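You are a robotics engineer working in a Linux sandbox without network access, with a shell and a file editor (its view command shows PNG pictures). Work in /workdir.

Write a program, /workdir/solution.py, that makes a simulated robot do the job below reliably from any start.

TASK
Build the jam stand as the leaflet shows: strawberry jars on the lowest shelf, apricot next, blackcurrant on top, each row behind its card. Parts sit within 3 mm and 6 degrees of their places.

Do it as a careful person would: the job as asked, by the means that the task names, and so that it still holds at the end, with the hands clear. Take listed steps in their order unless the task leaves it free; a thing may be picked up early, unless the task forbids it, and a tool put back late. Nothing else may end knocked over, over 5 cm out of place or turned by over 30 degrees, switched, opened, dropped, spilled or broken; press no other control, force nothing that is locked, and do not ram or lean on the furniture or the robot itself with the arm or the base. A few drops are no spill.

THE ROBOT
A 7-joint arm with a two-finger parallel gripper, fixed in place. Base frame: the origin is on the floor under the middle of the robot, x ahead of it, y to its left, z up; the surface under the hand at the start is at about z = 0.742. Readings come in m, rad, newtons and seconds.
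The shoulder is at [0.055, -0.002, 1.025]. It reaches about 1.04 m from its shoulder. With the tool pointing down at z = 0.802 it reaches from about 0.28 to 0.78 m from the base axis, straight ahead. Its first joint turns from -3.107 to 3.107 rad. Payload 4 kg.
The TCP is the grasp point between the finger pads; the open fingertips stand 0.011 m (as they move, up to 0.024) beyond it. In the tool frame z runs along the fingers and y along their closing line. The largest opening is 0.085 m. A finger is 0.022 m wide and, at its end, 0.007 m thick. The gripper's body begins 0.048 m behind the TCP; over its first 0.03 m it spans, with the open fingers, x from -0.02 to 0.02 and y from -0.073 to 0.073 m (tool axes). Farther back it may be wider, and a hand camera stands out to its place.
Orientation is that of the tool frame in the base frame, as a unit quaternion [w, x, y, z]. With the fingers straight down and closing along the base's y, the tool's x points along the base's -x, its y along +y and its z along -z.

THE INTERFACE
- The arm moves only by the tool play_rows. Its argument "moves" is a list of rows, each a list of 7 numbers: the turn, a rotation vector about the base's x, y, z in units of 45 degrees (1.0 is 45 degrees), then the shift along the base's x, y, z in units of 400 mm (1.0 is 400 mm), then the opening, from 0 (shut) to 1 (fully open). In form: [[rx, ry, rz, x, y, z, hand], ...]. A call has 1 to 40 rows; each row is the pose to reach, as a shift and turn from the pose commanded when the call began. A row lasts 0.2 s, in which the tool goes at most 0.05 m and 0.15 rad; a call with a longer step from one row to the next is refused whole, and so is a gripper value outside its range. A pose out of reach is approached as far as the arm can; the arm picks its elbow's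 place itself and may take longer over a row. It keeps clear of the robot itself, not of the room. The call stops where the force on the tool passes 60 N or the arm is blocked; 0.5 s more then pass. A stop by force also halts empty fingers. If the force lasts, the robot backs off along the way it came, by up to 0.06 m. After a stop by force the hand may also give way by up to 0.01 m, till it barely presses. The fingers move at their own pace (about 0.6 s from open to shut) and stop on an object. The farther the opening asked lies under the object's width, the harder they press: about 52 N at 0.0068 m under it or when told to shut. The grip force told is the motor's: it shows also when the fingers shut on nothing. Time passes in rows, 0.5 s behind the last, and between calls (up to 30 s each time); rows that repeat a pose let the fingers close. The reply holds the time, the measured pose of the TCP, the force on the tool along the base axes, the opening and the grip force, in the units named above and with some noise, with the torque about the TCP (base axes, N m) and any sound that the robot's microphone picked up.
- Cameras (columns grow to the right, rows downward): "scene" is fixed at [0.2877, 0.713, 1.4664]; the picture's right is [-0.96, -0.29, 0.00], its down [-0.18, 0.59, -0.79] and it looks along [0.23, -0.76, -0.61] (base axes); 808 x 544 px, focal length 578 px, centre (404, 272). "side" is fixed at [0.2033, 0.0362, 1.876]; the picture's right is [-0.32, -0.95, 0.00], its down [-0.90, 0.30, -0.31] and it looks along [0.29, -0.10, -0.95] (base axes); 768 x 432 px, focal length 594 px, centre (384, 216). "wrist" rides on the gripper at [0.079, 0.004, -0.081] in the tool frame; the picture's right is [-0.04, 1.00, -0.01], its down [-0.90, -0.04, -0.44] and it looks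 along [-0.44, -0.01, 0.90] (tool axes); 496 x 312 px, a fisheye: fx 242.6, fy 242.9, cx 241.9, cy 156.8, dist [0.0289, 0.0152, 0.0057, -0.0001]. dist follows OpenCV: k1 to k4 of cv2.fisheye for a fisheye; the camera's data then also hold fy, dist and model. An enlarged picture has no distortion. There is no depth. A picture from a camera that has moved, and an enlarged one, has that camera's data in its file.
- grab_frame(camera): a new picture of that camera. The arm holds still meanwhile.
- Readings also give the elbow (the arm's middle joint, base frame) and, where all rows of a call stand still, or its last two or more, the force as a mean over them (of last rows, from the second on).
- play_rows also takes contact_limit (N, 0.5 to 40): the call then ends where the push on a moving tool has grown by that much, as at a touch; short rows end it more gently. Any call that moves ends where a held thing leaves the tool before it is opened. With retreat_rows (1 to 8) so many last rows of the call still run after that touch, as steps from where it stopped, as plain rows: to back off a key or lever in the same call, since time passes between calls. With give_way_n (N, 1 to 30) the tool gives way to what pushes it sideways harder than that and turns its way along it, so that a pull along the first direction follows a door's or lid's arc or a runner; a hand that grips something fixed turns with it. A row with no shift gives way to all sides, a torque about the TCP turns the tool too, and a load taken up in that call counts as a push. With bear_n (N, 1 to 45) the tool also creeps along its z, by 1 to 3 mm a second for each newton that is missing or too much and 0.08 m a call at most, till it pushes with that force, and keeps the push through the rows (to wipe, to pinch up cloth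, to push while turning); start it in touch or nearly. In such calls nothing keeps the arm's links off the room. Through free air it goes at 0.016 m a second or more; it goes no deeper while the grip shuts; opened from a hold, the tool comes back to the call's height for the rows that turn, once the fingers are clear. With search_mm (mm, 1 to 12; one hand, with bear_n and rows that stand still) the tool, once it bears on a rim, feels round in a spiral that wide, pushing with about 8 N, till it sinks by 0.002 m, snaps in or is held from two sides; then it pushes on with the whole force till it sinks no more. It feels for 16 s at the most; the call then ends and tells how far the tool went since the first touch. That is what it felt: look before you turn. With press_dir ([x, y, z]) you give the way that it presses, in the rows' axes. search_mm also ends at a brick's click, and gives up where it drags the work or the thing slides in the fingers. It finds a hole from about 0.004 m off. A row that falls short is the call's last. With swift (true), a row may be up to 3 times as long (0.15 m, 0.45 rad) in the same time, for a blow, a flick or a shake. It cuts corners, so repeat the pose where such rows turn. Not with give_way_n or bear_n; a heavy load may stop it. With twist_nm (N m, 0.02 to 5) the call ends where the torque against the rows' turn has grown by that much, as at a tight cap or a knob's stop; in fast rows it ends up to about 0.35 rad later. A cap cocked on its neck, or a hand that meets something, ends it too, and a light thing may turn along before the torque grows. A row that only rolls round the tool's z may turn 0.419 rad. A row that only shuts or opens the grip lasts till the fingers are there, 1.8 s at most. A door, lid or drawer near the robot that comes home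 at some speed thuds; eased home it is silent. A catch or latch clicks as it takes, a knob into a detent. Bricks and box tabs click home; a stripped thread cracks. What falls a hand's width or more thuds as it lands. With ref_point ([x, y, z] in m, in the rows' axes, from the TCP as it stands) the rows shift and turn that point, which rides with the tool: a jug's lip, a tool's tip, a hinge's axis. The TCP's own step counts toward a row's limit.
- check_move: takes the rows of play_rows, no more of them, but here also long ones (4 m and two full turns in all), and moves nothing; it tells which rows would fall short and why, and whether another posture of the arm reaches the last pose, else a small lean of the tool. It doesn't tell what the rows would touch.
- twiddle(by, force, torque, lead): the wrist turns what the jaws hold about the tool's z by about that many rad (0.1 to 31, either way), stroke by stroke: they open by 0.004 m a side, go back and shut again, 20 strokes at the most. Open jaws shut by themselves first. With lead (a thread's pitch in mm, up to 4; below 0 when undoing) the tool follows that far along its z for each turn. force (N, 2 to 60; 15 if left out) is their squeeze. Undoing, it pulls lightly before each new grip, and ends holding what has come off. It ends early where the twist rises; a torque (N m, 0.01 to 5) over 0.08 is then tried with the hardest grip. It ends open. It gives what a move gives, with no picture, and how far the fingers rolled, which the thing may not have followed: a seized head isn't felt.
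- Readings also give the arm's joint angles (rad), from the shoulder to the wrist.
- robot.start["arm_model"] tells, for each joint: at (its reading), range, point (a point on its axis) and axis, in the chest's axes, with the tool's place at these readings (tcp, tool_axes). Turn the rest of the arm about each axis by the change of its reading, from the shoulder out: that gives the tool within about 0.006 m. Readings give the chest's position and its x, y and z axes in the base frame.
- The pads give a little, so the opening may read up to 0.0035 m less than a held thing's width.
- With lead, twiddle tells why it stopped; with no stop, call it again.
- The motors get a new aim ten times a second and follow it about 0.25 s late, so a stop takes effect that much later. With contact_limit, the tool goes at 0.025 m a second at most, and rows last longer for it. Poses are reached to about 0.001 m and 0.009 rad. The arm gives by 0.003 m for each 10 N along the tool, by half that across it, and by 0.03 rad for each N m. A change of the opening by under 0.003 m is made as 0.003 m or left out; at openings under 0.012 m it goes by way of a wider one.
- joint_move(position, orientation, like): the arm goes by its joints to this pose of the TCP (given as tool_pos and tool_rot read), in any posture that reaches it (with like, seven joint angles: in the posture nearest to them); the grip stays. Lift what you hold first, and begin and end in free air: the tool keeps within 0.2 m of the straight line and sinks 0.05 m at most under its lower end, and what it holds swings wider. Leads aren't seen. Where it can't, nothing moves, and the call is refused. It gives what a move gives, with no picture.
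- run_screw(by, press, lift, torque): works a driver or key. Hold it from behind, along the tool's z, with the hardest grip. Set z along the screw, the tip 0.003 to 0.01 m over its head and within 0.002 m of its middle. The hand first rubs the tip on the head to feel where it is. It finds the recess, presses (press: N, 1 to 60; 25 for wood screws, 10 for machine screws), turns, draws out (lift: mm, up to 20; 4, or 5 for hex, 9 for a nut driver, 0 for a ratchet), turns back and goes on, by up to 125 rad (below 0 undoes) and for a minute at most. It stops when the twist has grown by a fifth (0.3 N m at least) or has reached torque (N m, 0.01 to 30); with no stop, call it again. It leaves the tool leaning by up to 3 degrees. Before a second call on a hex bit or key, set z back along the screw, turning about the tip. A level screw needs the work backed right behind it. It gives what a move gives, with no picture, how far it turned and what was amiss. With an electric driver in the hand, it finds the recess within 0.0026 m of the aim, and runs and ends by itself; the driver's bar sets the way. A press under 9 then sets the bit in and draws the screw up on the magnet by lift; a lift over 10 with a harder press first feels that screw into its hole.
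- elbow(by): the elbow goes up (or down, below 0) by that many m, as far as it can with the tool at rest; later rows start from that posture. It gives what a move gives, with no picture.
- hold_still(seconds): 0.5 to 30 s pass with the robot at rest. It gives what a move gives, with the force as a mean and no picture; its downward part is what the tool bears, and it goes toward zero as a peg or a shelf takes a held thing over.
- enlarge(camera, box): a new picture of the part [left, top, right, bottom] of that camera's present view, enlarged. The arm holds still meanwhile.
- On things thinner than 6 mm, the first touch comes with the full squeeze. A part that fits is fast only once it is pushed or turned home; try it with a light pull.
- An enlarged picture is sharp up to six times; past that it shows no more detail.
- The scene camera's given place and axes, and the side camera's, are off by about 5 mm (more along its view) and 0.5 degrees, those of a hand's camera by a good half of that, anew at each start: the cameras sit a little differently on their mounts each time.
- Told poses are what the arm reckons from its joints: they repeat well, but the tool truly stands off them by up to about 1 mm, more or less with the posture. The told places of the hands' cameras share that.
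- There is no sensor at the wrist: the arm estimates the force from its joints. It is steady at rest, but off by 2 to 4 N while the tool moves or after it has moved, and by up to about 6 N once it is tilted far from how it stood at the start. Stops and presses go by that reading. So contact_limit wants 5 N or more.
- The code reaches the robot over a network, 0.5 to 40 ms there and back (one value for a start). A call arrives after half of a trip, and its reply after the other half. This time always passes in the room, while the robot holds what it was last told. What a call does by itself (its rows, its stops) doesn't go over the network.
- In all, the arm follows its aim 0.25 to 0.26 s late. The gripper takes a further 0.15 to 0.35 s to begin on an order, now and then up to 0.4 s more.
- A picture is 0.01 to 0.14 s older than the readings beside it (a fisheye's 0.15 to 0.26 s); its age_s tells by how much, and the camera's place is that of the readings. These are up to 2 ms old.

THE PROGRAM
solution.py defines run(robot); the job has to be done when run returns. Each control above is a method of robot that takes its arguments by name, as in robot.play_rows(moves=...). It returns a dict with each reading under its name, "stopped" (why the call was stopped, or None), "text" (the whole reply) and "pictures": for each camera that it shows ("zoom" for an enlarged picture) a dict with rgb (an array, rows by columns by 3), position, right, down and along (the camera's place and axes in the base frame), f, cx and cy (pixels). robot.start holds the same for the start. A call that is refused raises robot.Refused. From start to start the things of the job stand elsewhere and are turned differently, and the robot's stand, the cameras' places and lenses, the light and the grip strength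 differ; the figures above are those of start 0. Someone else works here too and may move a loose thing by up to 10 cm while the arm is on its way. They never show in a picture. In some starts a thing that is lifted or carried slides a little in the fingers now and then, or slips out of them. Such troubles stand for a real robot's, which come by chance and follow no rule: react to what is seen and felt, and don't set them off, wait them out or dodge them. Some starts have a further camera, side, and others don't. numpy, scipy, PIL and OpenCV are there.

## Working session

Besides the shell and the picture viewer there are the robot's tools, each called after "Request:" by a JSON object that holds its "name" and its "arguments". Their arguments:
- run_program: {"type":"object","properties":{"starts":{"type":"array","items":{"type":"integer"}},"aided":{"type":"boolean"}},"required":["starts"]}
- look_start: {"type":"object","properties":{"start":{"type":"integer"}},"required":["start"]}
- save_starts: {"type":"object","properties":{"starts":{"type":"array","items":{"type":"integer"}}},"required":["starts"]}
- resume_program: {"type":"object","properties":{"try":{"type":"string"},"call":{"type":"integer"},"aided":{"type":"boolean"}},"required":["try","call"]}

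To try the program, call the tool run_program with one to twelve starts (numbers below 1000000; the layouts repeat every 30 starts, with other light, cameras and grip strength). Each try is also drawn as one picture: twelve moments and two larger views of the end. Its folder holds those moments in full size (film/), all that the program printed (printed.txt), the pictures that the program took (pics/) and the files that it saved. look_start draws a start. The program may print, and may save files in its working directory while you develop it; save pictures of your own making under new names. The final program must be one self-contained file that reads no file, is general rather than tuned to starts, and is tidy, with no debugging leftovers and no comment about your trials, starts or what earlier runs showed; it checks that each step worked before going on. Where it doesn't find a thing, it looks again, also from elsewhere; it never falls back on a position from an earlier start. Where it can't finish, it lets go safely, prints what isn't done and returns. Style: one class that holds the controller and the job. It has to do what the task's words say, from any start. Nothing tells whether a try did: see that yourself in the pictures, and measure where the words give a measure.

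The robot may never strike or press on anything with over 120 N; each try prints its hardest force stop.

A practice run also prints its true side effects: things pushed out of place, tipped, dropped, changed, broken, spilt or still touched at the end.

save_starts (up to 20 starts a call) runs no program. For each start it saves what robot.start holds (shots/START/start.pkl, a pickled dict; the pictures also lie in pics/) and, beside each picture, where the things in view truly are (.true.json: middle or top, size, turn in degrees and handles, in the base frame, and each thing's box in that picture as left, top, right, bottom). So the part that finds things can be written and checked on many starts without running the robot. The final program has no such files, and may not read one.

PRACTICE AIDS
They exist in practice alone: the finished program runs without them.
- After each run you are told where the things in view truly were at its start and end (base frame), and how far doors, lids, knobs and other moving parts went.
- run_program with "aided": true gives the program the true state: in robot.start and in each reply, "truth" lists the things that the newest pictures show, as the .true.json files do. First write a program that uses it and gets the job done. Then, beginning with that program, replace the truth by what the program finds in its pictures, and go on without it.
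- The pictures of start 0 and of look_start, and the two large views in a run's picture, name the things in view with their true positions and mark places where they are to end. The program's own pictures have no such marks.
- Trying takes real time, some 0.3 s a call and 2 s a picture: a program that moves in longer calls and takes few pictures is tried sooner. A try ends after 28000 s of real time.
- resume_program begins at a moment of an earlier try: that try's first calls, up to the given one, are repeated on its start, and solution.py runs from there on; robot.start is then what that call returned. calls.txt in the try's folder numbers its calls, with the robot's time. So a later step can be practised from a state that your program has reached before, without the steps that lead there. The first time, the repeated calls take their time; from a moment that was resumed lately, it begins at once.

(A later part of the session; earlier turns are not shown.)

View /workdir/dev/a.png

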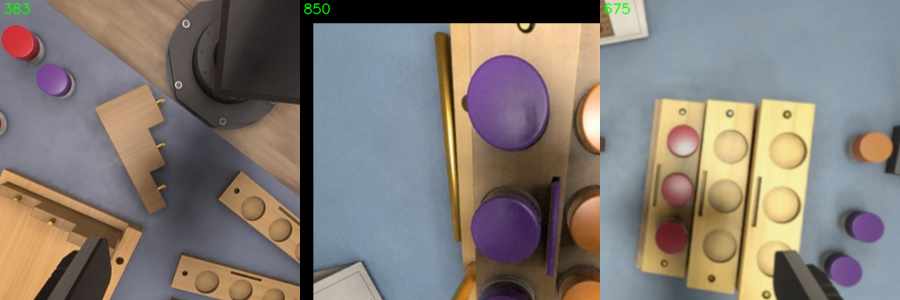

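```bash
cd /workdir/dev && ls && wc -l p*.py && cat p3_motion.py
```

```text
a.png
a0.png
a1.png
a12.png
a19.png
a2.png
a21.png
a3.png
a4.png
a6.png
b.png
b19.png
b3.png
b6.png
build.py
c.png
ct.py
dj.py
drop.py
dv.py
e1.py
e2.py
ed.py
explore_base.py
fin.py
g2.py
geofit.py
gset.pkl
gset.py
gt.py
gt2.py
gt3.py
gv.py
hooks.py
ims.pkl
job_survey.py
mc.py
mc1.py
mont.py
o1.txt
o2.txt
old1
old2
old3
p1_geometry.py
p2_vision.py
p3_motion.py
p4_see.py
p5_job.py
rep.py
rep2.py
sd.py
sol.py
st.py
state0.pkl
state1.pkl
state19.pkl
state2.pkl
state3.pkl
state4.pkl
state6.pkl
sv.py
t1.py
t2.py
t3.py
t4.py
t5.py
t6.py
t7.py
t8.py
t9.py
tg.sh
tr.py
tt.py
vis0.py
zv.py
  291 p1_geometry.py
  310 p2_vision.py
  290 p3_motion.py
  328 p4_see.py
  278 p5_job.py
 1497 total


# -------------------------------------------------------------------------------- the kit

KIT = {"shelf": 3, "side": 2, "rack": 1, "sign": 1, "jar": 9}
FLAVOURS = ("strawberry", "apricot", "blackcurrant")
ROUND = ("jar", "post")
LEVEL = np.array([5 * MM, 5 * MM, 0, 0, 0, 0.05])
SPINS = [turn(angle * Z) for angle in np.radians(np.arange(0, 360, 15))]
SYMMETRIES = {"side": SPINS[:1], "shelf": SPINS[:1], "jar": SPINS, "card": SPINS[::12],
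              "post": SPINS, "sign": SPINS[::12]}
# Quarter turns that lay a part on the faces it may fall on, and on those it may be set down on.
FACES = {"side": [Y, -Y], "shelf": [X, -X, 2 * X], "jar": [Y], "card": [X], "post": [Y], "sign": [X]}
RESTS = {**FACES, "shelf": [Y, -Y, 2 * X], "card": [X, -X], "sign": [Y, -Y, X]}
# Patches that are paler than the part's other end.
PALE = {"jar": [rod(0, 0, 19.8, 8, 10)], "card": [box(-18, 18, -1.95, 1.95, 18, 21)],
        "sign": [rod(x, 0, 3, 41.9, 42) for x in (-70, 70)]}
# Where the pads may take a part: closing axis, width, place, and how much worse that is.
PINCHES = {
    "side": [(X, 15, (0, 19, 48), 0), (X, 15, (0, 38, 58), 0.6), (X, 15, (0, 0, 48), 1),
             (X, 15, (0, 42, 72), 1.2), (X, 15, (0, 58, 74), 2.5), (Y, 60, (0, 60, 76), 12),
             (Z, 58, (0, -18, 29), 14), (Z, 30, (0, -79, 15), 16)],
    "shelf": [*((Y, 58.2, (x, 0, z), abs(x) / 20 + (z - 15) / 3)
                for x in range(-90, 91, 15) for z in (15, 19)),
              *((Z, 14, (x, 0, 7), 12) for x in (-90, 90))],
    "jar": [(Y, 39.6, (0, 0, 31), 0), (Y, 39.6, (0, 0, 37), 0.7), (Y, 39.6, (0, 0, 16), 3)],
    "card": [*((Y, 3.8, (x, 0, z), abs(abs(x) - 27) / 4 + (z - 27) / 6)
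               for x in (-31, -29, -27, -25, 0, 25, 27, 29, 31) for z in (27, 30)),
             (X, 55.8, (0, 0, 23), 30), (Z, 28, (0, 0, 14), 34)],
    "post": [(Y, 12, (0, 0, 100), 0), (Y, 12, (0, 0, 132), 0.8), (Y, 12, (0, 0, 150), 1.5)],
    "sign": [*((Y, 21.6, (x, 0, 30), abs(x) / 20) for x in range(-50, 51, 25)),
             *((Z, 42, (x, 0, 21), 12) for x in (-25, 25))],
}
PAD = 12 * MM
# Where to feel for a seat: across the pads, and farther along them, since a part can slide that way.
PROBES = 1.2 * MM * np.array(sorted(itertools.product(range(-2, 3), range(-4, 5)),
                                    key=lambda step: np.hypot(1.9 * step[0], step[1])))


def holds(part, others):
    """Ways to hold a part as it lies, best first: the width, and the pads and tool in its frame."""
    flips = SPINS[:1] if part.kind in ROUND and abs(part.pose[2, 2]) > 0.995 else SPINS[::12]
    options = [(cost + abs(pitch) / 25 + (pitch / 35) ** 2, axis, width, place, pitch, flip)
               for axis, width, place, cost in PINCHES[part.kind] if abs(part.pose[2, :3] @ axis) < 0.8
               for pitch in range(-50, 51, 10) for flip in flips]
    points = skin(part)
    for cost, axis, width, place, pitch, flip in sorted(options, key=lambda option: option[0]):
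        axis, width, pads = part.pose[:3, :3] @ axis, width * MM * part.size, np.array(place) * MM * part.size
        tool = (shift(*apply(part.pose, pads)) @ turn((heading(axis) - np.pi / 2) * Z)
                @ turn(np.arcsin(axis[2]) * X) @ flip @ turn(np.radians(pitch) * Y)
                @ DOWN @ shift(z=PAD - fingertip(width)))
        sunk = max(points[:, 2].min() + 0.5 * MM - hand_points(tool, width)[:, 2].min(), 0)
        # A stray part may lie on others; then the fingertips reach less far down.
        lift = next((lift for lift in np.arange(sunk, PAD * (part.misses > 0), 2 * MM)
                     if clearance(shift(z=lift) @ tool, width, others) > MM), sunk)
        tool = shift(z=lift) @ tool
        if distance(hand(tool, width + 6 * MM), points) > 2 * MM:
            yield SimpleNamespace(cost=cost, width=width, pads=pads, grasp=inverse(part.pose) @ tool,
                                  hidden=part.kind == "card" and apply(inverse(tool), middle(part))[0] < 0)


def upright(pose):
    return pose[2, 2] > 0.995


def hand(tool, opening):
    return SimpleNamespace(kind="hand", shape=hand_shape(opening), pose=tool, size=1)


def hand_points(tool, opening):
    return apply(tool, hand_skin(round(opening, 4)))


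@functools.cache
def hand_skin(opening):
    shape = hand_shape(opening)
    return np.r_[block_edges(shape[[0, 1, 5, 6]], 8 * MM), block_edges(shape, 25 * MM)][:, 0]


def clearance(tool, opening, scene, load=None):
    """How near the hand and its load come to the parts, up to 40 mm."""
    bodies = [(hand(tool, opening), hand_points(tool, opening))] + ([(load, skin(load))] if load else [])
    least = 40 * MM
    for (body, points), part in itertools.product(bodies, scene):
        centre, radius = middle(part), extent(part)
        if distance(body, centre[None]) < radius + least:
            near = points[np.linalg.norm(points - centre, axis=1) < radius + least]
            least = min(least, distance(part, near), distance(body, skin(part)))
    return least


class Trouble(Exception):
    """A step did not work."""


class JamStand:
    """The controller and the job."""

    ROUNDS = 14

    def __init__(self, robot):
        self.robot = robot
        self.read(robot.start)
        self.aim = self.tool.copy()
        self.grip = FULL_OPENING
        arm = robot.start["arm_model"]
        points = np.array([*arm["point"], arm["tcp"]]) + robot.start["chest position"]
        self.shoulder = np.r_[points[0, :2], points[1, 2]]
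        self.links = np.linalg.norm(np.diff(points[1::2], axis=0), axis=1)
        self.table, self.size = 0.742, 1.0
        self.mount, self.brackets = np.eye(4), []
        self.scene, self.lost, self.seats, self.spots, self.backdrop = [], [], [], [], []
        self.load, self.mishap = None, self.tool[:3, 3]

    # ------------------------------------------------------------------------- the arm

    def read(self, reply):
        w, x, y, z = reply["tool_rot"]
        self.tool = motion(np.r_[reply["tool_pos"], Rotation.from_quat([x, y, z, w]).as_rotvec()])
        self.opening = reply["grip_width"]
        self.joints = np.array(reply["joint angles"])
        self.force = np.array(reply["contact_force"])
        self.stopped = reply["stopped"]

    def play(self, poses, **options):
        """Runs through the poses, one row each. True if nothing stopped the arm."""
        for first in range(0, len(poses), 40):
            batch = poses[first:first + 40]
            steps = [difference(self.aim, pose) for pose in batch]
            rows = [np.r_[s[3:] / (np.pi / 4), s[:3] / 0.4, self.grip / FULL_OPENING].tolist()
                    for s in steps]
            self.read(self.robot.play_rows(moves=rows, **options))
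            if self.stopped or not self.is_at(batch[-1], 4 * MM):
                say('  stop', (self.stopped or '')[:60], difference(batch[-1], self.tool) * 1000)  # DEV
                way = self.line(batch, 0.2 * MM) if "row's line" in (self.stopped or "") else [self.tool]
                self.aim = min(way, key=lambda pose: np.linalg.norm((pose - self.tool)[:3, 3]))
                return False
            self.aim = batch[-1]
        return True

    def is_at(self, pose, tolerance):
        return abs(difference(pose, self.tool) * np.repeat([1, 0.1], 3)).max() < tolerance

    def line(self, poses, pace):
        """Rows that lead straight through the poses, by about pace each."""
        rows = []
        for start, end in itertools.pairwise([self.aim, *poses]):
            step = difference(start, end)
            count = int(max(np.linalg.norm(step[:3]) / pace, np.linalg.norm(step[3:]) / 0.1)) + 1
            rows += [nudged(start, step * (k + 1) / count) for k in range(count)]
        return rows

    def slide(self, *poses):
        return self.play(self.line(poses, 14 * MM))

    def creep(self, *poses, pace=5 * MM):
        """Goes slowly through the poses. False if the tool touched something."""
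        return self.play(self.line(poses, pace), contact_limit=7)

        self.grip = float(np.clip(opening, 0, FULL_OPENING))
        self.play([self.aim])

    def settle(self):
        self.read(self.robot.hold_still(seconds=0.5))

    def trim(self, pose, point):
        """Takes out the tool's error at a point, as far as the arm's 1 mm and half-degree steps can."""
        lever, steps = apply(inverse(pose), point), np.repeat([MM, np.radians(0.5)], 3)
        for _ in range(2):
            self.settle()
            error = difference(np.eye(4), inverse(self.tool) @ pose)
            spin = np.fix(error / steps + 0.35 * np.sign(error))[3:] * steps[3:]
            move = (error[:3] + np.cross(error[3:] - spin, lever)) / MM
            say('  trim', error / steps, move)  # DEV
            if abs(move * [1, 1, 0.5]).max() < 0.65 and not spin.any():
                break
            self.creep(self.aim @ motion(np.r_[np.rint(move) * MM, spin]))

    def posture(self, pose):
        """The arm at this pose with its elbow up: stretch, wrist bend and roll."""
        upper, fore, hand = self.links
        wrist = pose[:3, 3] - hand * pose[:3, 2] - self.shoulder
        stretch = np.linalg.norm(wrist)
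        dip = np.arccos(np.clip((fore ** 2 + stretch ** 2 - upper ** 2) / (2 * fore * stretch), -1, 1))
        hinge = unit(np.cross(Z, wrist))
        bend = swing(turn(hinge * dip)[:3, :3] @ unit(wrist), pose[:3, 2])
        return SimpleNamespace(stretch=stretch, radius=np.hypot(*wrist[:2]), bend=np.linalg.norm(bend),
                               droop=bend @ hinge, roll=np.arctan2(bend @ pose[:3, 0], -bend @ pose[:3, 1]))

    def strain(self, pose):
        """0 for an easy pose, 1 at the end of the arm's reach."""
        arm = self.posture(pose)
        return max(0, (arm.stretch - 0.69) / 0.04, (0.27 - arm.stretch) / 0.025, (0.2 - arm.radius) / 0.04,
                   (arm.bend - 1.75) / 0.2, (0.45 - arm.bend) / 0.25, (0.3 - arm.droop) / 0.25,
                   (abs(arm.roll) - 2.45) / 0.35)

    def polar(self, pose):
        """A pose as bearing, radius, height, two leans and roll about the robot's column."""
        offset = pose[:3, 3] - self.shoulder
        facing = turn(-heading(offset) * Z) @ pose
        lean = swing(-Z, facing[:3, 2])
        roll = heading((turn(-lean) @ facing)[:3, 0])
        joint = self.posture(pose).roll
        return np.r_[heading(offset), np.hypot(*offset[:2]), pose[2, 3], lean[:2],
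                     joint + wrap(roll - joint)]

    def from_polar(self, bearing, radius, height, lean_x=0.0, lean_y=0.0, roll=0.0):
        return (shift(*self.shoulder[:2], height) @ turn(bearing * Z) @ shift(radius)
                @ turn([lean_x, lean_y, 0]) @ turn((roll + np.pi) * Z) @ DOWN)

    def arc(self, stations):
        """Rows through polar stations, eased in and out."""
        dense = np.vstack([np.linspace(a, b, 12) for a, b in itertools.pairwise(stations)])
        poses = [self.from_polar(*station) for station in dense]
        steps = np.array([difference(a, b) for a, b in itertools.pairwise(poses)])
        cost = np.maximum(np.linalg.norm(steps[:, :3], axis=1) / 0.044,
                          np.linalg.norm(steps[:, 3:], axis=1) / 0.135)
        along = np.r_[0, np.cumsum(cost + 1e-9)]
        speed = np.r_[0.5, np.ones(int(along[-1])), 0.5, 0.15]
        marks = np.cumsum(speed) / speed.sum() * along[-1]
        return [self.from_polar(*(np.interp(mark, along, column) for column in dense.T))
                for mark in marks]

    def raised(self, station, height):
        """The station at least that high, drawn in as far as the arm's reach asks."""
        station = np.r_[station[:2], max(station[2], height), station[3:]]
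        while self.posture(self.from_polar(*station)).stretch > 0.731 and station[1] > 0.3:
            station[1] -= 3 * MM
        return station

    def above(self, pose, height):
        return self.from_polar(*self.raised(self.polar(pose), pose[2, 3] + height))

    def room(self, pose):
        """How near the hand at this pose, with what it holds, comes to anything."""
        if not self.load:
            return clearance(pose, self.grip, self.scene)
        part = self.load.part
        return clearance(pose, self.load.hold.width, without(self.scene, [part]),
                         changed(part, pose=pose @ self.load.held))

    def route(self, pose):
        """The lowest way to the pose that keeps the hand and its load well clear of everything."""
        start, end = self.polar(self.aim), self.polar(pose)
        wanted = min(30 * MM, self.room(self.aim) - MM, self.room(pose) - MM)
        options = []
        for height in min(start[2], end[2]) + np.arange(0, 0.34, 0.02):
            rows = self.arc([start, self.raised(start, height), self.raised(end, height), end])
            spare = np.inf
            for row in rows:
                away = min(np.linalg.norm(difference(row, stop) * [1, 1, 0, 0.1, 0.1, 0.1])
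                           for stop in (self.aim, pose))
                spare = min(spare, self.room(row) - min(30 * MM, wanted + away / 2))
                if spare < -25 * MM:
                    break
            if spare >= 0:
                return rows
            options.append((spare + height / 100, rows))
        return max(options, key=lambda option: option[0])[1]

    def travel(self, pose):
        for attempt in range(3):
            swivel = abs(self.joints[2])
            if attempt == 2 or not self.load and (swivel > 1.2 or self.joints[5] < 0):
                self.unwind()
            elif attempt or swivel > 0.8:
                self.read(self.robot.elbow(by=0.4))
            arrived = self.play(self.route(pose))
            self.check_load()
            if arrived:
                return
            self.slide(self.above(self.tool, 40 * MM))
        raise Trouble("the arm could not get through")

    def unwind(self):
        """Takes a swivelled elbow or a folded wrist back to the usual posture, high above the table."""
        bearing = self.polar(self.tool)[0]
        self.slide(self.above(self.tool, max(self.table + 0.35 - self.tool[2, 3], 0)))
        pose = self.from_polar(bearing, 0.45, self.table + 0.45)
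        with contextlib.suppress(self.robot.Refused):
            self.read(self.robot.joint_move(
                position=pose[:3, 3].tolist(), like=[bearing, 0.3, 0, 1, 0, 1.8, 0],
                orientation=np.roll(Rotation.from_matrix(pose[:3, :3]).as_quat(), 1).tolist()))
            self.aim = self.tool
        say('  unwind', self.joints)  # DEV

    def check_load(self):
        if self.load and not -3 * MM < self.opening - self.load.hold.width < 3 * MM:
            raise Trouble(f"the {self.load.part.kind} is not in the hand as it should be")
```

```bash
cd /workdir/dev && cat p5_job.py
```

```text
    # ------------------------------------------------------------------------ planning

    def lay_out_seats(self):
        """The leaflet's steps: what goes where on which earlier parts, and how deep it sinks in."""
        def seat(kind, supports, at, depth, flavour=None):
            self.seats.append(SimpleNamespace(kind=kind, supports=supports, at=np.array(at) * MM, cost=0,
                                              depth=depth * MM * self.size, flavour=flavour, part=None))
            return self.seats[-1]

        base = seat("base", [], (0, 0, 0), 0)
        base.part, = self.parts("base")
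        sides = [seat("side", [base], (x, -8, 8), 10) for x in (-103, 103)]
        shelves = [seat("shelf", sides, (0, 60 * i - 60, 30 + 28 * i), 12.3) for i in range(3)]
        for (shelf, flavour), x in itertools.product(zip(shelves, FLAVOURS), (0, -62, 62)):
            seat("jar", [shelf], (x, 5.5, 5), 9, flavour)
        for shelf, flavour in zip(shelves, FLAVOURS):
            seat("card", [shelf], (0, -22.5, 4), 10, flavour)
        posts = [seat("post", [base], (x, 98, 8), 24) for x in (-70, 70)]
        seat("sign", posts, (0, 0, 150), 20)

    def goal(self, seat):
        """The pose that the seat's part is to have, by where its supports now stand."""
        if not seat.supports:
            return seat.pose
        anchors = np.array([to_world(support.part, seat.at) for support in seat.supports])
        along = anchors[1] - anchors[0] if len(anchors) == 2 else seat.supports[0].part.pose[:3, 0]
        return shift(*anchors.mean(0)) @ turn(heading(along) * Z)

    def sits(self, part, seat):
        errors = [difference(self.goal(seat) @ spin, part.pose) for spin in SYMMETRIES[part.kind]]
        return (upright(part.pose) and np.linalg.norm(errors[0][:3]) < 3 * MM
                and (part.kind in ROUND or min(abs(error[5]) for error in errors) < 0.09))

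    def stand(self):
        return [seat.part for seat in self.seats if seat.part]

    def open_seats(self):
        return [seat for seat in self.seats if not seat.part]

    def spares(self, seat):
        """The loose parts that suit the seat."""
        return [part for part in without(self.parts(seat.kind), self.stand()) if part.flavour == seat.flavour]

    def stances(self, part, pose, hold, pivot):
        """Reachable and roomy ways to hold the part at the pose; in need the hand cants about the pivot."""
        others, result = without(self.scene, [part]), []
        for spin in SYMMETRIES[part.kind]:
            if (pose @ spin @ hold.grasp)[2, 2] > -0.55:
                continue
            axis = np.cross(hold.grasp[:3, 1], (pose @ spin)[2, :3])
            for cant in np.radians([0, 2, -2, 4, -4, 6, -6]):
                lean = spin @ shift(*pivot) @ turn(cant * axis) @ shift(*-pivot)
                tool = pose @ lean @ hold.grasp
                strain = max(self.strain(tool), self.strain(shift(z=30 * MM) @ tool))
                if strain < 1:
                    room = clearance(tool, hold.width, others)
                    if room > 0.2 * MM and hand_points(tool, hold.width)[:, 2].min() > self.table - 2 * MM:
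                        cost = 2 * strain + 40 * abs(cant) + 10 * np.exp(-room / (3 * MM))
                        result.append(SimpleNamespace(cost=cost, lean=lean, roll=self.polar(tool)[5]))
                    break
        return result

    def plan(self, part, pose, seats):
        """The best way to take the part at the pose and to hold it at one of the seats."""
        def worth_trying(hold, seat):
            return hold.cost + seat.cost < max(0.6 * best.cost - 0.5, best.cost - 8)

        best, roll = SimpleNamespace(cost=np.inf), self.polar(self.aim)[5]
        for hold in holds(changed(part, pose=pose), without(self.scene, [part]) if pose is part.pose else []):
            if not any(worth_trying(hold, seat) for seat in seats):
                break
            picks = self.stances(part, pose, hold, hold.pads)
            for seat in (seat for seat in seats if picks and worth_trying(hold, seat)):
                puts = self.stances(part, self.goal(seat), hold, seat.depth / 3 * Z)
                for pick, put in itertools.product(picks, puts):
                    cost = (hold.cost + 2 * hold.hidden + pick.cost + put.cost + seat.cost
                            + 0.1 * abs(pick.roll - roll) + 0.15 * abs(put.roll - pick.roll))
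                    if cost < best.cost:
                        best = SimpleNamespace(cost=cost, part=part, seat=seat, hold=hold, pick=pick, put=put)
        return best

    def free_places(self, part):
        """Roomy places on the table or the bare base where the part could stand or lie."""
        others, places, used = without(self.scene, [part]), [], []
        spots = [spot for spot in self.spots if 0.3 < np.hypot(*(spot[:3, 3] - self.shoulder)[:2]) < 0.6]
        spots.sort(key=lambda spot: -min(distance(other, apply(spot, self.table * Z)[None]) for other in others))
        base, *built = self.stand()
        spots.insert(0, shift(z=18 * MM * self.size - self.table) @ base.pose @ shift(y=-15 * MM))
        for spot in spots[len(built) > 2:]:
            if len(used) < 4 and all(np.hypot(*(old - spot)[:2, 3]) > 90 * MM for old in used):
                used.append(spot)
                for spin, face in itertools.product(SPINS[::3], [0 * X, *RESTS[part.kind]]):
                    pose = spot @ spin @ self.laid(part, face)
                    points = skin(changed(part, pose=shift(z=10 * MM) @ pose))
                    if min(distance(other, points) for other in others) > 8 * MM:
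                        places.append(SimpleNamespace(supports=[], pose=pose, depth=0))
        return places

    def next_move(self, part, seat):
        """The first move of the shortest way to the seat, by places where the hand can take a new hold."""
        targets, places = [seat], self.free_places(part)
        for _ in range(3):
            plan = self.plan(part, part.pose, targets)
            if plan.cost < np.inf:
                return plan
            best_of_face = {tuple(self.goal(place)[2, :3].round()): place for place in targets[::-1]}
            for place in places:
                place.cost = self.plan(part, place.pose, [*best_of_face.values(), *targets[1:2]]).cost
            targets = sorted((place for place in places if place.cost < np.inf), key=lambda place: place.cost)
            places = without(places, targets)
            say('  level', len(targets), len(places))  # DEV
        return self.plan(part, part.pose, targets)

    def choose(self):
        """The next move: stray parts first, from the top, and else the part that is easiest to place."""
        first, *rest = self.open_seats()
        seats = [first, *(seat for seat in rest if seat.kind == first.kind == "card")]
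        pairs = [(part, seat) for seat in seats for part in self.spares(seat)]
        if not any(part.misses for part, _ in pairs):
            plans = [self.plan(part, part.pose, [seat]) for part, seat in pairs]
            if any(plan.cost < np.inf for plan in plans):
                return min(plans, key=lambda plan: plan.cost)
        for part, seat in sorted(pairs, key=lambda pair: (not pair[0].misses, -middle(pair[0])[2])):
            here = SimpleNamespace(supports=[], pose=shift(z=5 * MM) @ part.pose, depth=0, cost=0)
            if self.plan(part, part.pose, [here]).cost < np.inf:
                plan = self.next_move(part, seat)
                if plan.cost < np.inf:
                    return plan
        raise Trouble(f"the hand can't get at the {first.kind}")

    # ------------------------------------------------------------------------- the job

    def spread(self, pose, plan):
        """An opening that shares the room beside the part between its side and its neighbours'."""
        others, width = without(self.scene, [plan.part]), plan.hold.width
        shut = clearance(pose, width, others)
        gap = next((gap for gap in (8 * MM, 5 * MM, 3 * MM)
                    if clearance(pose, width + 2 * gap, others) > min(gap / 2, 0.8 * shut)), 2 * MM)
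        return min(width + 2 * gap, FULL_OPENING)

    def take(self, plan):
        part, grasp = plan.part, plan.pick.lean @ plan.hold.grasp
        if not self.locate([part], [self.look_at(part, part.pose @ grasp)], 0.3 if part.misses else 0.6):
            raise Trouble(f"the {part.kind} is no longer where it was")
        pose = part.pose @ grasp
        ready = self.above(pose, min(self.aim[2, 3], skin(part)[:, 2].max() + 32 * MM) - pose[2, 3])
        self.grip = self.spread(pose, plan)
        self.creep(self.above(pose, self.aim[2, 3] - pose[2, 3]), ready)
        self.trim(ready, ready[:3, 3])
        bias, edgewise = inverse(ready) @ self.aim, part.kind == "card" and plan.hold.width > 10 * MM
        # A fallen card is so thin that the fingertips first feel for the table.
        if edgewise and not self.creep(shift(z=-14 * MM) @ pose @ bias, pace=2.2 * MM):
            rise = hand_points(self.tool, self.opening)[:, 2].min() - skin(part)[:, 2].min()
            say('  table', rise * 1000)  # DEV
            pose = shift(z=np.clip(rise + MM, -4 * MM, 4 * MM)) @ pose
        if not self.creep(pose @ bias) and not self.is_at(pose, 3 * MM):
            raise Trouble(f"the fingers met something beside the {part.kind}")
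        self.set_grip(plan.hold.width - (1.5 * MM if edgewise else 8 * MM))
        self.settle()
        error = difference(np.eye(4), inverse(self.tool) @ pose)
        say('  closed', round(self.opening * 1000, 1), round(plan.hold.width * 1000, 1), error * 1000)  # DEV
        self.load = changed(plan, held=motion(error * [1, 0, 1, 0, 1, 0]) @ inverse(plan.hold.grasp),
                            origin=SimpleNamespace(supports=[], pose=part.pose, depth=20 * MM))
        self.check_load()
        self.lift()

    def lift(self):
        """Takes the load clear of its place, even if it slides; a tall one may slide far and still be held."""
        reserve = skin(self.load.part)[:, 2].max() - hand_points(self.aim, self.opening)[:, 2].min()
        clear = shift(z=30 * MM) @ self.aim
        tall = reserve > 35 * MM
        self.slide(clear, self.above(clear, tall * min(reserve, 60 * MM)))
        if tall:
            self.gauge(self.look(), None)
        self.check_load()

    def put(self, seat, stance):
        """Lowers the load into the seat by sight, then by feel. True if it went in."""
        def target():
            return self.goal(seat) @ stance.lean @ inverse(self.load.held)

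        kind, sag = self.load.part.kind, None
        # A shelf keeps off the next step's riser; a post's foot swings far when it slides.
        aside = shift(*self.goal(seat)[:3, 1] * (-6 * MM if kind == "shelf" else 0))
        probes = PROBES * [1, 2 if kind == "post" else 1]
        for count in (5, 11, 29):
            self.travel(self.above(aside @ target(), seat.depth + 26 * MM))
            view = self.look()
            self.check_load()
            self.gauge(view, sag)
            if seat.supports and not self.locate(self.stand(), [view]):
                return False
            entry = shift(z=seat.depth + 9 * MM) @ target()
            self.creep(entry)
            self.trim(entry, (entry @ self.load.held)[:3, 3])
            rim = self.feel(target(), seat.depth, probes[:count])
            if rim is None:
                return True
            if kind in (*ROUND, "card"):
                sag = max(rim - seat.depth, -2 * MM)
        return False

    def feel(self, target, depth, probes):
        """Lowers the load here and there until it sinks in; if it never does, gives the rim's height."""
        entry, heights = self.aim, []
        for probe in probes:
            over = shift(*turn(heading(entry[:3, 1]) * Z)[:2, :2] @ probe) @ entry
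            if heights:
                self.slide(shift(z=(entry - self.aim)[2, 3]) @ self.aim, over)
            self.creep(shift(z=-depth - 19 * MM) @ over, pace=2.2 * MM)
            self.check_load()
            heights.append((self.tool - target)[2, 3])
            say('  poke', (probe * 1000).round(1).tolist().__repr__().replace('[', '(').replace(']', ')'), 'err', difference(np.eye(4), inverse(target @ self.load.held) @ self.tool @ self.load.held) * 1000)  # DEV
            if not depth or -6.5 * MM < heights[-1] < min(max(depth, *heights) - 3.5 * MM, 8.5 * MM):
                return None
        self.slide(over)
        return np.median(heights)

    def let_go(self, seat):
        """Opens the hand just wide enough and draws it up off the part."""
        load, self.load = self.load, None
        load.part.pose = self.tool @ load.held
        self.set_grip(self.spread(self.tool, load))
        self.slide(self.above(self.aim, max(skin(load.part)[:, 2].max() - self.aim[2, 3], 0) + 30 * MM))
        load.part.pose = self.goal(seat)

    def carry_out(self, plan):
        """Moves one part and checks that it stands where it should."""
        part, seat = plan.part, plan.seat
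        say(part.kind, part.flavour, 'seat' if seat.supports else seat.pose[2, :3], 'cost', round(plan.cost, 2), plan.hold.pads * 1000, 'pitch', round(np.degrees(np.arccos(-plan.hold.grasp[2, 2] * 0.9999))))  # DEV
        self.take(plan)
        if not self.put(seat, plan.put):
            raise Trouble(f"the {part.kind} did not go into its place")
        self.let_go(seat)
        views = [self.look_at(part, self.aim)]
        if seat.supports:
            self.locate(self.stand(), views)
        if not (self.is_seated(part, seat, views) if seat.supports else self.locate([part], views)):
            raise Trouble(f"the {part.kind} does not sit right")
        seat.part = part

    def free_hand(self):
        """Takes what the hand still holds back to where it was, and lifts the open hand clear."""
        if self.load:
            self.mishap = self.tool[:3, 3]
            with contextlib.suppress(Trouble):
                self.check_load()
                self.put(self.load.origin, self.load.pick)
            self.let_go(self.load.origin)
        self.slide(self.above(self.aim, np.clip(self.table + 0.25 - self.aim[2, 3], 0, 0.1)))

    def build(self):
        """Looks the table over and does every step that is still open. True if none was."""
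        self.survey(self.tour())
        count = len(self.open_seats())
        for _ in range(count + 3):
            if self.open_seats():
                self.carry_out(self.choose())
        return count == 0

    def run(self):
        for _ in range(self.ROUNDS):
            try:
                if self.build():
                    print("The jam stand is built.")
                    return
            except (Trouble, self.robot.Refused) as trouble:
                print(f"Looking again: {trouble}.")
                say('TROUBLE', trouble)  # DEV
                with contextlib.suppress(self.robot.Refused):
                    self.free_hand()
        todo = [f"{seat.flavour or ''} {seat.kind}".strip() for seat in self.open_seats()]
        print("Not done:", ", ".join(todo) or ("the last check" if self.seats else "the whole stand"))


def run(robot):
    JamStand(robot).run()
```

```bash
cd /workdir/dev && cat p4_see.py; cat dv.py dj.py
```

```text
    # ------------------------------------------------------------------------- looking

    def look(self):
        """A picture from the hand at rest; the camera's told place also steadies the tool's pose."""
        self.settle()
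        view = new_view(self.robot.enlarge(camera="wrist", box=[92, 0, 404, 312])["pictures"]["zoom"])
        self.brackets.append(difference(np.eye(4), inverse(self.tool) @ view.told))
        self.tool = view.told @ inverse(motion(np.mean(self.brackets, axis=0)))
        if not self.is_at(self.aim, 1.5 * MM):
            self.aim = self.tool
        view.pose = view.told @ self.mount
        mask_hand(view, self.tool, self.opening)
        return view

    def look_at(self, part, pose):
        """A picture from just over a grasp of the part. A card shows better from the side."""
        if part.kind == "card":
            inward = pose[:3, 1] * np.copysign(1, pose[:3, 1] @ (self.shoulder - pose[:3, 3]))
            offset = middle(part) - pose[:3, 3] + 55 * MM * inward - 30 * MM * pose[:3, 0]
            pose = shift(*offset[:2]) @ pose
        self.grip = FULL_OPENING
        lift = skin(part)[:, 2].max() + 30 * MM - pose[2, 3]
        while lift < 0.2 and self.room(self.above(pose, lift)) < 12 * MM:
            lift += 10 * MM
        self.travel(self.above(pose, lift))
        return self.look()

    def close_ups(self, part):
        """Two pictures of a part from near by, with the camera on either side of it."""
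        views, self.grip = [], FULL_OPENING
        for roll in np.array([1.3, -1.3]) * np.copysign(1, self.polar(self.aim)[5]):
            for far, lean in itertools.product(np.arange(0.09, 0.4, 0.03), (0, -0.3, 0.3, -0.6, -0.9)):
                pose = self.from_polar(heading(middle(part) - self.shoulder), 0, 0, 0, lean, roll)
                pose = shift(*middle(part) - apply(pose, np.array([0.02, 0, far + extent(part)]))) @ pose
                if self.strain(pose) < 0.8 and self.room(pose) > 30 * MM:
                    self.travel(pose)
                    break
            views.append(self.look())
        return views

    def tour(self):
        """Pictures of the whole table: outward from an inner ring, then back along an outer one."""
        camera = self.robot.start["pictures"]["scene"]
        eye, along = np.array(camera["position"]), np.array(camera["along"])
        bearing = heading(eye + along * (self.table - eye[2]) / along[2] - self.shoulder)
        here = self.polar(self.aim)
        way, roll = np.copysign(1, bearing - here[0]), np.copysign(2.6, here[5])
        inner = [(bearing + way * angle, 0.38, 1.08, 0, lean, roll)
                 for angle, lean in ((-0.75, 0), (-0.25, 0.3), (0.25, 0.3), (0.75, 0))]
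        outer = [(bearing + way * angle, 0.62, 1.08, 0, -0.4, -way * angle / 2)
                 for angle in (0.7, 0.23, -0.23, -0.7)]
        views, self.grip = [], FULL_OPENING
        for station in inner + outer:
            self.travel(self.from_polar(*station))
            views.append(self.look())
        return views

    def patterns(self, kind):
        """Ways for a thing to stand on the table at the origin; the rack comes with its contents."""
        top = shift(z=self.table)
        if kind == "leaflet":
            leaning = top @ shift(z=6 * MM) @ turn(-np.pi / 6 * X)
            return [[new_part("easel", top, size), new_part(kind, leaning, size)]
                    for size in (0.92, 0.96, 1.0, 1.04, 1.08)]
        return [[new_part(kind, top, self.size)]
                + [new_part(name, top @ shift(*np.array(at) * MM * self.size), self.size)
                   for name, at in IN_RACK if kind == "rack"]]

    def laid(self, part, quarter_turns):
        """The pose of a part that is turned so and lies on the table at the origin."""
        part = changed(part, pose=turn(np.pi / 2 * quarter_turns))
        return shift(*-middle(part)[:2], self.table - skin(part)[:, 2].min()) @ part.pose

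    def guesses(self, patterns, chart):
        """Copies of the patterns at places of the chart, the likeliest first."""
        peaks = [(score, move, pattern) for pattern in patterns for score, move in scan(pattern, chart, 60)]
        for _, move, pattern in sorted(peaks, key=lambda peak: -peak[0]):
            if pattern[0].kind == "easel" and move[:3, 1] @ (move[:3, 3] - self.shoulder) < 0:
                move = move @ HALF_TURN
            yield [changed(part, pose=move @ part.pose) for part in pattern]

    def find(self, patterns, views, count=1):
        """Adds copies of the patterns to the scene where they fit best, and gives them."""
        chart, found, chosen = new_chart([unexplained(view, self.scene) for view in views]), [], []
        free = (group for group in self.guesses(patterns, chart) if not overlap(group, self.scene))
        for group in itertools.islice(free, count + 2 + 2 * len(patterns)):
            for reach in (50 * MM, 7 * MM) if group[0].kind == "easel" else (7 * MM,):
                align(group, chart.views, self.scene, level_frame(group[0]), reach, 0.06)
            refine(group, views, self.scene, level_frame(group[0]), LEVEL)
            found.append((agreement(group, views, self.scene), group))
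        for score, group in sorted(found, key=lambda entry: -entry[0]):
            if len(chosen) < count and score > 0.55 and not overlap(group, self.scene):
                chosen.append(group)
                self.scene += group
        say('find', patterns[0][0].kind, len(chosen), np.sort([f[0] for f in found])[::-1])  # DEV
        return chosen

    def search(self, part, views, places, reach):
        """Ways in which the part may now lie round the places, the likeliest first."""
        views = [unexplained(view, self.scene) for view in views]
        chart, found = new_chart(views, np.min(places, 0) - reach, np.max(places, 0) + reach, self.backdrop), []
        poses = [part.pose, *(self.goal(seat) for seat in self.open_seats()[:3] if seat.kind == part.kind
                              and all(support.part for support in seat.supports))]
        for heights, count in (([0], 5), (np.arange(12, 121, 12) * MM, 9)):
            patterns = [[changed(part, pose=shift(z=height) @ self.laid(part, face))]
                        for face in [0 * X, *FACES[part.kind]] for height in heights]
            likely = itertools.islice(self.guesses(patterns, chart), 200)
            poses += itertools.islice((guess.pose for guess, in likely if shows_tint(guess, views, self.scene)), count)
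        for pose in poses:
            level, loose = changed(part, pose=pose), changed(part, pose=pose)
            level.pose, = track([level], views, self.scene, level_frame(level), LEVEL)[1]
            tumble(loose, views, self.scene)
            for guess, handicap in ((level, 0), (loose, 0.06)):
                self.orient(guess, views)
                proof = (matches([guess], views, self.scene) - self.chance(guess) - handicap).sum()
                if proof > 0 and self.can_rest(guess) and shows_tint(guess, views, self.scene):
                    found.append((proof, guess))
        found.sort(key=lambda entry: -entry[0])
        say('search', part.kind, len(views), *[(round(agreement([g], views, self.scene), 2), round(s), (middle(g) * 1000).round().tolist(), g.pose[2, :3].round(2).tolist()) for s, g in found[:2]])  # DEV
        return [guess for _, guess in found]

    def chance(self, part):
        """The agreement that proves nothing: with edges that any place shows or that were always there."""
        return max(agreement([part], self.backdrop, []) + 0.15, 0.33)

    def can_rest(self, part):
        """Whether the part would lie within reach, on the table or on other parts, and not in them."""
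        height = skin(part)[:, 2].min() - self.table
        others = without(self.scene, self.parts("leaflet"))
        borne = height < 4 * MM or any(distance(other, skin(part)) < 5 * MM for other in others)
        near = 0.15 < np.hypot(*(middle(part) - self.shoulder)[:2]) < 0.9
        return near and borne and height > -4 * MM and not overlap([part], self.scene)

    def find_again(self, part, views):
        """Looks for a part from afar, and then closely at the likeliest places. True if it is found."""
        tried = []
        for guess in self.search(part, views, [middle(part), self.mishap], min(0.1 + 0.1 * part.misses, 0.6)):
            if len(tried) < 3 and all(distance(old, skin(guess)) > 0 for old in tried):
                tried.append(guess)
                near = self.close_ups(guess)
                for found in self.search(guess, near, skin(guess), 40 * MM)[:1]:
                    if agreement([found], near, self.scene) > self.chance(found) + 0.15:
                        self.tell_apart(part, np.median(tints(found, near, self.scene), axis=0))
                        part.pose = found.pose
                        self.scene.append(part)
                        return True
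        return False

    def tell_apart(self, part, tint):
        """Of the lost parts of its kind, a found one is that with the nearest hue."""
        twins = [other for other, *_ in self.lost if other.kind == part.kind]
        if all(twin.tint is not None for twin in twins):
            twin = min(twins, key=lambda other: abs(hue(other.tint) - hue(tint)))
            twin.tint, part.tint = part.tint, twin.tint

    def orient(self, part, views):
        """Settles what edges leave open: which end is a part's top, and the spin of a round one."""
        flipped = changed(part, pose=part.pose @ shift(z=bounds(part.kind)[1, 2] * part.size) @ DOWN)
        if part.kind in PALE:
            patch = block_edges(np.array(PALE[part.kind]), 2 * MM)[:, 0]
            part.pose = max(part, flipped, key=lambda guess: colours(
                to_world(guess, patch), views, [guess, *self.scene]).mean(0).min()).pose
        elif part.kind == "post" and part.pose[:3, 2] @ (self.shoulder + Z - middle(part)) < 0:
            part.pose = flipped.pose
        if part.kind in ROUND:
            part.pose = part.pose @ turn(heading(part.pose[2]) * Z)

    def adjust(self, groups, views):
        self.mount = calibrate(groups, views)
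        self.table, self.size = groups[0][0].pose[2, 3], groups[0][0].size
        say('adjust', len(views), self.table, self.size, difference(np.eye(4), self.mount) * 1000)  # DEV

    def find_base(self, views):
        """Finds the base, and with it the kit's size, the table's height and the camera's mount."""
        patterns = [[new_part("base", shift(z=self.table), size)] for size in (0.91, 0.96, 1.01, 1.06, 1.11)]
        (base,), good = next(self.guesses(patterns, new_chart(views))), []
        for view in views:
            ray = middle(base) - view.pose[:3, 3]
            guesses = [changed(base, pose=shift(*ray * k / 50) @ base.pose) for k in range(-4, 5)]
            for guess in guesses:
                align([guess], [view], [], level_frame(guess), 16 * MM, 0.05)
            best = max(guesses, key=lambda guess: agreement([guess], [view], []))
            refine([best], [view], [], level_frame(best), [5 * MM] * 3 + [0.01] * 3)
            say('  base view', agreement([best], [view], []), len(seen_edges(view, [best], [])[0]), difference(base.pose, best.pose) * 1000)  # DEV
            if agreement([best], [view], []) > 0.6 and len(seen_edges(view, [best], [])[0]) > 150:
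                view.pose = base.pose @ inverse(best.pose) @ view.pose
                good.append(view)
        if len(good) < 2:
            raise Trouble("the base was not found")
        self.adjust([[base]], good)
        for view in without(views, good):
            view.pose = view.told @ self.mount
        return base

    def parts(self, kind):
        return [part for part in self.scene if part.kind == kind]

    def register(self, view):
        """Corrects a fixed camera's place by the known parts."""
        copies = [changed(part) for part in self.scene]
        align(copies, [view], [], level_frame(copies[0]), 36 * MM, 0.03)
        for _ in range(2):
            refine(copies, [view], [], view.pose, [8 * MM] * 3 + [0.01] * 3)
        view.pose = self.scene[0].pose @ inverse(copies[0].pose) @ view.pose
        say('scene camera', agreement(self.scene, [view], []), difference(view.told, view.pose) * 1000)  # DEV
        return view

    def discover(self, views):
        """Finds every part of the kit, the rack and the leaflet for the first time."""
        self.scene = [self.find_base(views)]
        groups = [self.scene[:1]]
        for kind, count in KIT.items():
            groups += self.find(self.patterns(kind), views, count)
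            if kind in ("shelf", "jar"):
                self.adjust(groups, views)
        overview = self.register(new_view(self.robot.start["pictures"]["scene"]))
        self.spots = [shift(*(middle(a) + middle(b))[:2] / 2) @ turn(heading(a.pose[:3, 0]) * Z)
                      for (a, *_), (b, *_) in itertools.product(groups, repeat=2)]
        self.find(self.patterns("leaflet"), [*views, overview])
        for kind, count in KIT.items():
            self.lost += [[changed(part, pose=self.spots[0] @ part.pose, misses=5)
                           for part in self.patterns(kind)[0]] for _ in range(count - len(self.parts(kind)))]
        self.backdrop = [unexplained(view, self.scene) for view in views if not self.lost]
        self.lay_out_seats()

    def confirm(self, views):
        """Checks that everything is still in its place; what is not counts as lost."""
        stand, racked = self.stand(), self.parts("rack")
        racked += [part for part in without(self.scene, racked)
                   if racked and upright(part.pose) and distance(racked[0], part.pose[None, :3, 3]) < 0]
        for group in (stand, racked):
            if group and not self.locate(group, views):
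                self.scene = without(self.scene, group)
                if not self.follow(group, views):
                    self.scene += group
        for seat in self.seats[:0:-1]:
            if seat.part and not any(other.part and support is seat
                                     for other in self.seats for support in other.supports):
                pose = seat.part.pose
                if self.is_seated(seat.part, seat, views):
                    seat.part.pose = pose
                elif not self.is_seated(seat.part, seat, self.close_ups(seat.part)):
                    seat.part = None
        for part in without(self.scene, self.stand()):
            if (part.kind in FACES and not self.locate([part], views, 0.6)
                    and not self.locate([part], self.close_ups(part), 0.55)):
                self.lost.append([part])
        self.scene = without(self.scene, sum(self.lost, []))

    def follow(self, group, views):
        """Looks for parts that have been moved over the table together. True if they are found."""
        back = shift(*-middle(group[0])[:2])
        for copies in self.find([[changed(part, pose=back @ part.pose) for part in group]], views):
            move_parts(group, copies[0].pose @ inverse(group[0].pose))
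            self.scene = without(self.scene, copies) + group
            return True
        return False

    def survey(self, views):
        """Brings what is known of every part up to date."""
        if self.seats:
            self.confirm(views)
        else:
            self.discover(views)
        for group in sorted(self.lost, key=lambda group: -extent(group[0])):
            group[0].misses += 1
            if self.follow(group, views) if group[1:] else self.find_again(group[0], views):
                self.lost = without(self.lost, [group])
        if self.lost:
            raise Trouble(f"a {self.lost[0][0].kind} was not found")
        for part in self.scene:
            if part.tint is None:
                part.tint = np.median(tints(part, views, self.scene), axis=0)
        for kind in ("jar", "card"):
            parts = sorted(self.parts(kind), key=lambda part: hue(part.tint))
            say(kind, 'hues', np.array([hue(part.tint) for part in parts]))  # DEV
            for rank, part in enumerate(parts):
                part.flavour = FLAVOURS[3 * rank // len(parts) - 1]
        for seat in self.open_seats():
            if all(support.part for support in seat.supports):
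                seat.part = next((part for part in self.spares(seat) if self.sits(part, seat)), None)

    def locate(self, parts, views, least=0.45):
        """Fits parts that stand together to the views. True if they are about where they were."""
        score, poses = track(parts, views, self.scene, level_frame(parts[0]), LEVEL)
        say('  locate', parts[0].kind, len(parts), round(score, 2), difference(parts[0].pose, poses[0])[[0, 1, 5]] * 1000)  # DEV
        if score > least:
            for part, pose in zip(parts, poses):
                step = difference(part.pose, pose)
                if part.kind in ROUND:
                    step[3:] = swing(part.pose[:3, 2], pose[:3, 2])
                part.pose = nudged(part.pose, step)
        return score > least

    def is_seated(self, part, seat, views):
        part.pose = self.goal(seat)
        return self.locate([part], views) and self.sits(part, seat)

    def gauge(self, view, sag):
        """Measures whether the load has slid between the pads; a touch may have told how far down."""
        felt, freedom = sag is not None, np.ones(6)
        part = changed(self.load.part, pose=shift(z=-(sag or 0)) @ self.tool @ self.load.held)
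        if part.kind == "post":
            # Its foot mirrors what lies behind it, so only its height shows.
            part, freedom = new_part("post's top", part.pose, part.size), np.eye(6)[2]
        views = [changed(view, free=inside(view.rgb))]
        fingers = changed(hand(self.tool, 0), shape=hand_shape(self.opening)[:-3])
        scene = [fingers, *without(self.scene, [self.load.part])]
        pads = shift(*apply(self.tool, PAD * Z)) @ turn(heading(self.tool[:3, 1]) * Z)
        still, low = changed(part), changed(part)
        refine([still], views, scene, pads, [0.4 * MM] * 3 + [0.005] * 3)
        drops = np.outer([0] if felt else range(8, 70, 2), [0, 0, -MM, 0, 0, 0])
        try_steps([low], views, scene, pads, drops, 2 * MM)
        best = max(agreement([still], views, scene) + (0.005 if felt else 0.05), 0.5)
        was, rest = part.pose, agreement([still], views, scene)  # DEV
        steps = MM * np.array(list(itertools.product(
            [0], range(-3, 4), [0] if felt else range(-8, 3), range(-80, 81, 16), [0], [0])))
        doubt = MM * np.array([0.2, 1, 0.5 if felt else 2, 25, 4, 4])
        for start, reach, handicap in ((still, 0.3, 0.003), (still, 1, 0.01), (low, 1, 0.08)):
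            slid = changed(start)
            try_steps([slid], views, scene, pads, steps * reach * freedom, 1.2 * MM)
            refine([slid], views, scene, pads, doubt * freedom)
            score = agreement([slid], views, scene) - handicap
            if score > best:
                best, part.pose = score, slid.pose
        say('  gauge', round(rest, 2), round(best if part.pose is not was else rest, 2), difference(self.load.held, inverse(self.tool) @ part.pose) * 1000)  # DEV
        self.load.part.pose, self.load.held = part.pose, inverse(self.tool) @ part.pose
from sol import *
import sol,pickle,glob,json,time,sys
from mont import mont
np.set_printoptions(precision=3,suppress=True,linewidth=170)
def tool_of(r):
    w,x,y,z=r['tool_rot'];return motion(np.r_[r['tool_pos'],Rotation.from_quat([x,y,z,w]).as_rotvec()])
def load(run,cams=('zoom',),only=None):
    L=pickle.load(open(run+'/log.pkl','rb'));V=[];F={c:iter(sorted(glob.glob(f'{run}/pics/*_{c}.png'),key=lambda f:int(f.split('/')[-1].split('_')[0]))) for c in cams}
    for i,(n,kw,r) in enumerate(L):
        if 'tool_pos' in r: last=r
        for c,p in r['pictures'].items():
            if c in cams: f=next(F[c])
            if c in cams and (only is None or i in only):
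                p=dict(p,rgb=cv2.imread(f)[:,:,::-1]);v=new_view(p);v.tool=tool_of(last);v.opening=last['grip_width'];v.n=i
                if kw.get('camera')=='wrist': mask_hand(v,v.tool,v.opening)
                V.append(v)
    for c,p in L[0][2]['pictures'].items():
        f=glob.glob(f'{run}/pics/000_{c}.png')
        if f: p['rgb']=cv2.imread(f[0])[:,:,::-1]
    return V,L
KIND={'jam stand base':'base','stepped side':'side','sign post':'post','jar shelf':'shelf','flavour card':'card'}
def truth(s):
    T=json.load(open(f'../shots/{s%30}/pics/000_scene.true.json'))['things'];sc=[t for t in T if 'base' in t['name']][0]['size'][0]/.25
    return [new_part(KIND.get(t['name'],'jar'),shift(*t['centre'][:2],t['foot_top_z'][0])@turn(np.radians(t['yaw'])*Z),sc) for t in T]
def draw(v,parts,scene=None,k=1.5):
    im=v.rgb[:,:,::-1].copy();im[v.free==0]=im[v.free==0]//2+np.uint8([60,0,0]);im=cv2.resize(im,None,fx=k,fy=k,interpolation=cv2.INTER_CUBIC)
    P,D=seen_edges(v,parts,scene or parts);m=edge_match(v,P,D,MM)
    for q,mm in zip(project(v,P),m): cv2.circle(im,tuple(int(a) for a in((q+.5)*k-.5)*8),7,(0,255,0) if mm>.5 else (0,0,255),-1,cv2.LINE_AA,3)
    return im
def job(L): return JamStand(SimpleNamespace(start=L[0][2]))
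def job_at(run,n):
    run='../runs/'+run;L=pickle.load(open(run+'/log.pkl','rb'));S=pickle.load(open(run+'/states.pkl','rb'));J=job(L)
    vars(J).update(pickle.loads(S[min(k for k in S if k>=n)]))
    for p in J.scene+sum(J.lost,[]): p.shape=SHAPES[p.kind];p.tint=getattr(p,'tint',None)
    for s in J.seats: s.cost=0
    return J
from dv import *
sol.say=print
rng=np.random.default_rng(1)
run='013_start3'
ns=[int(l.split()[0][1:]) for l in open(f'../runs/{run}/trace.txt') if f'] jar ' in l and ' seat cost' in l]
for yaw in range(0,360,30):
    J=job_at(run,ns[-1]+1);seat=J.open_seats()[0];p=J.spares(seat)[0];p.misses=1;c=middle(p)
    b=heading(c-J.shoulder)
    p.pose=shift(*c[:2])@turn((b+np.radians(yaw))*Z)@J.laid(p,X);p.pose=p.pose@turn(heading(p.pose[2])*Z)
    H=list(holds(p,without(J.scene,[p])))
    here=SimpleNamespace(supports=[],pose=shift(z=5*MM)@p.pose,depth=0,cost=0)
    print(yaw,'r%.2f'%np.hypot(*(c-J.shoulder)[:2]),'axis',round(np.degrees(wrap(heading(p.pose[:3,2])-b))),len(H),sum(bool(J.stances(p,p.pose,h,h.pads)) for h in H),J.plan(p,p.pose,[here]).cost,J.plan(p,p.pose,[seat]).cost,len(J.free_places(p)))
```

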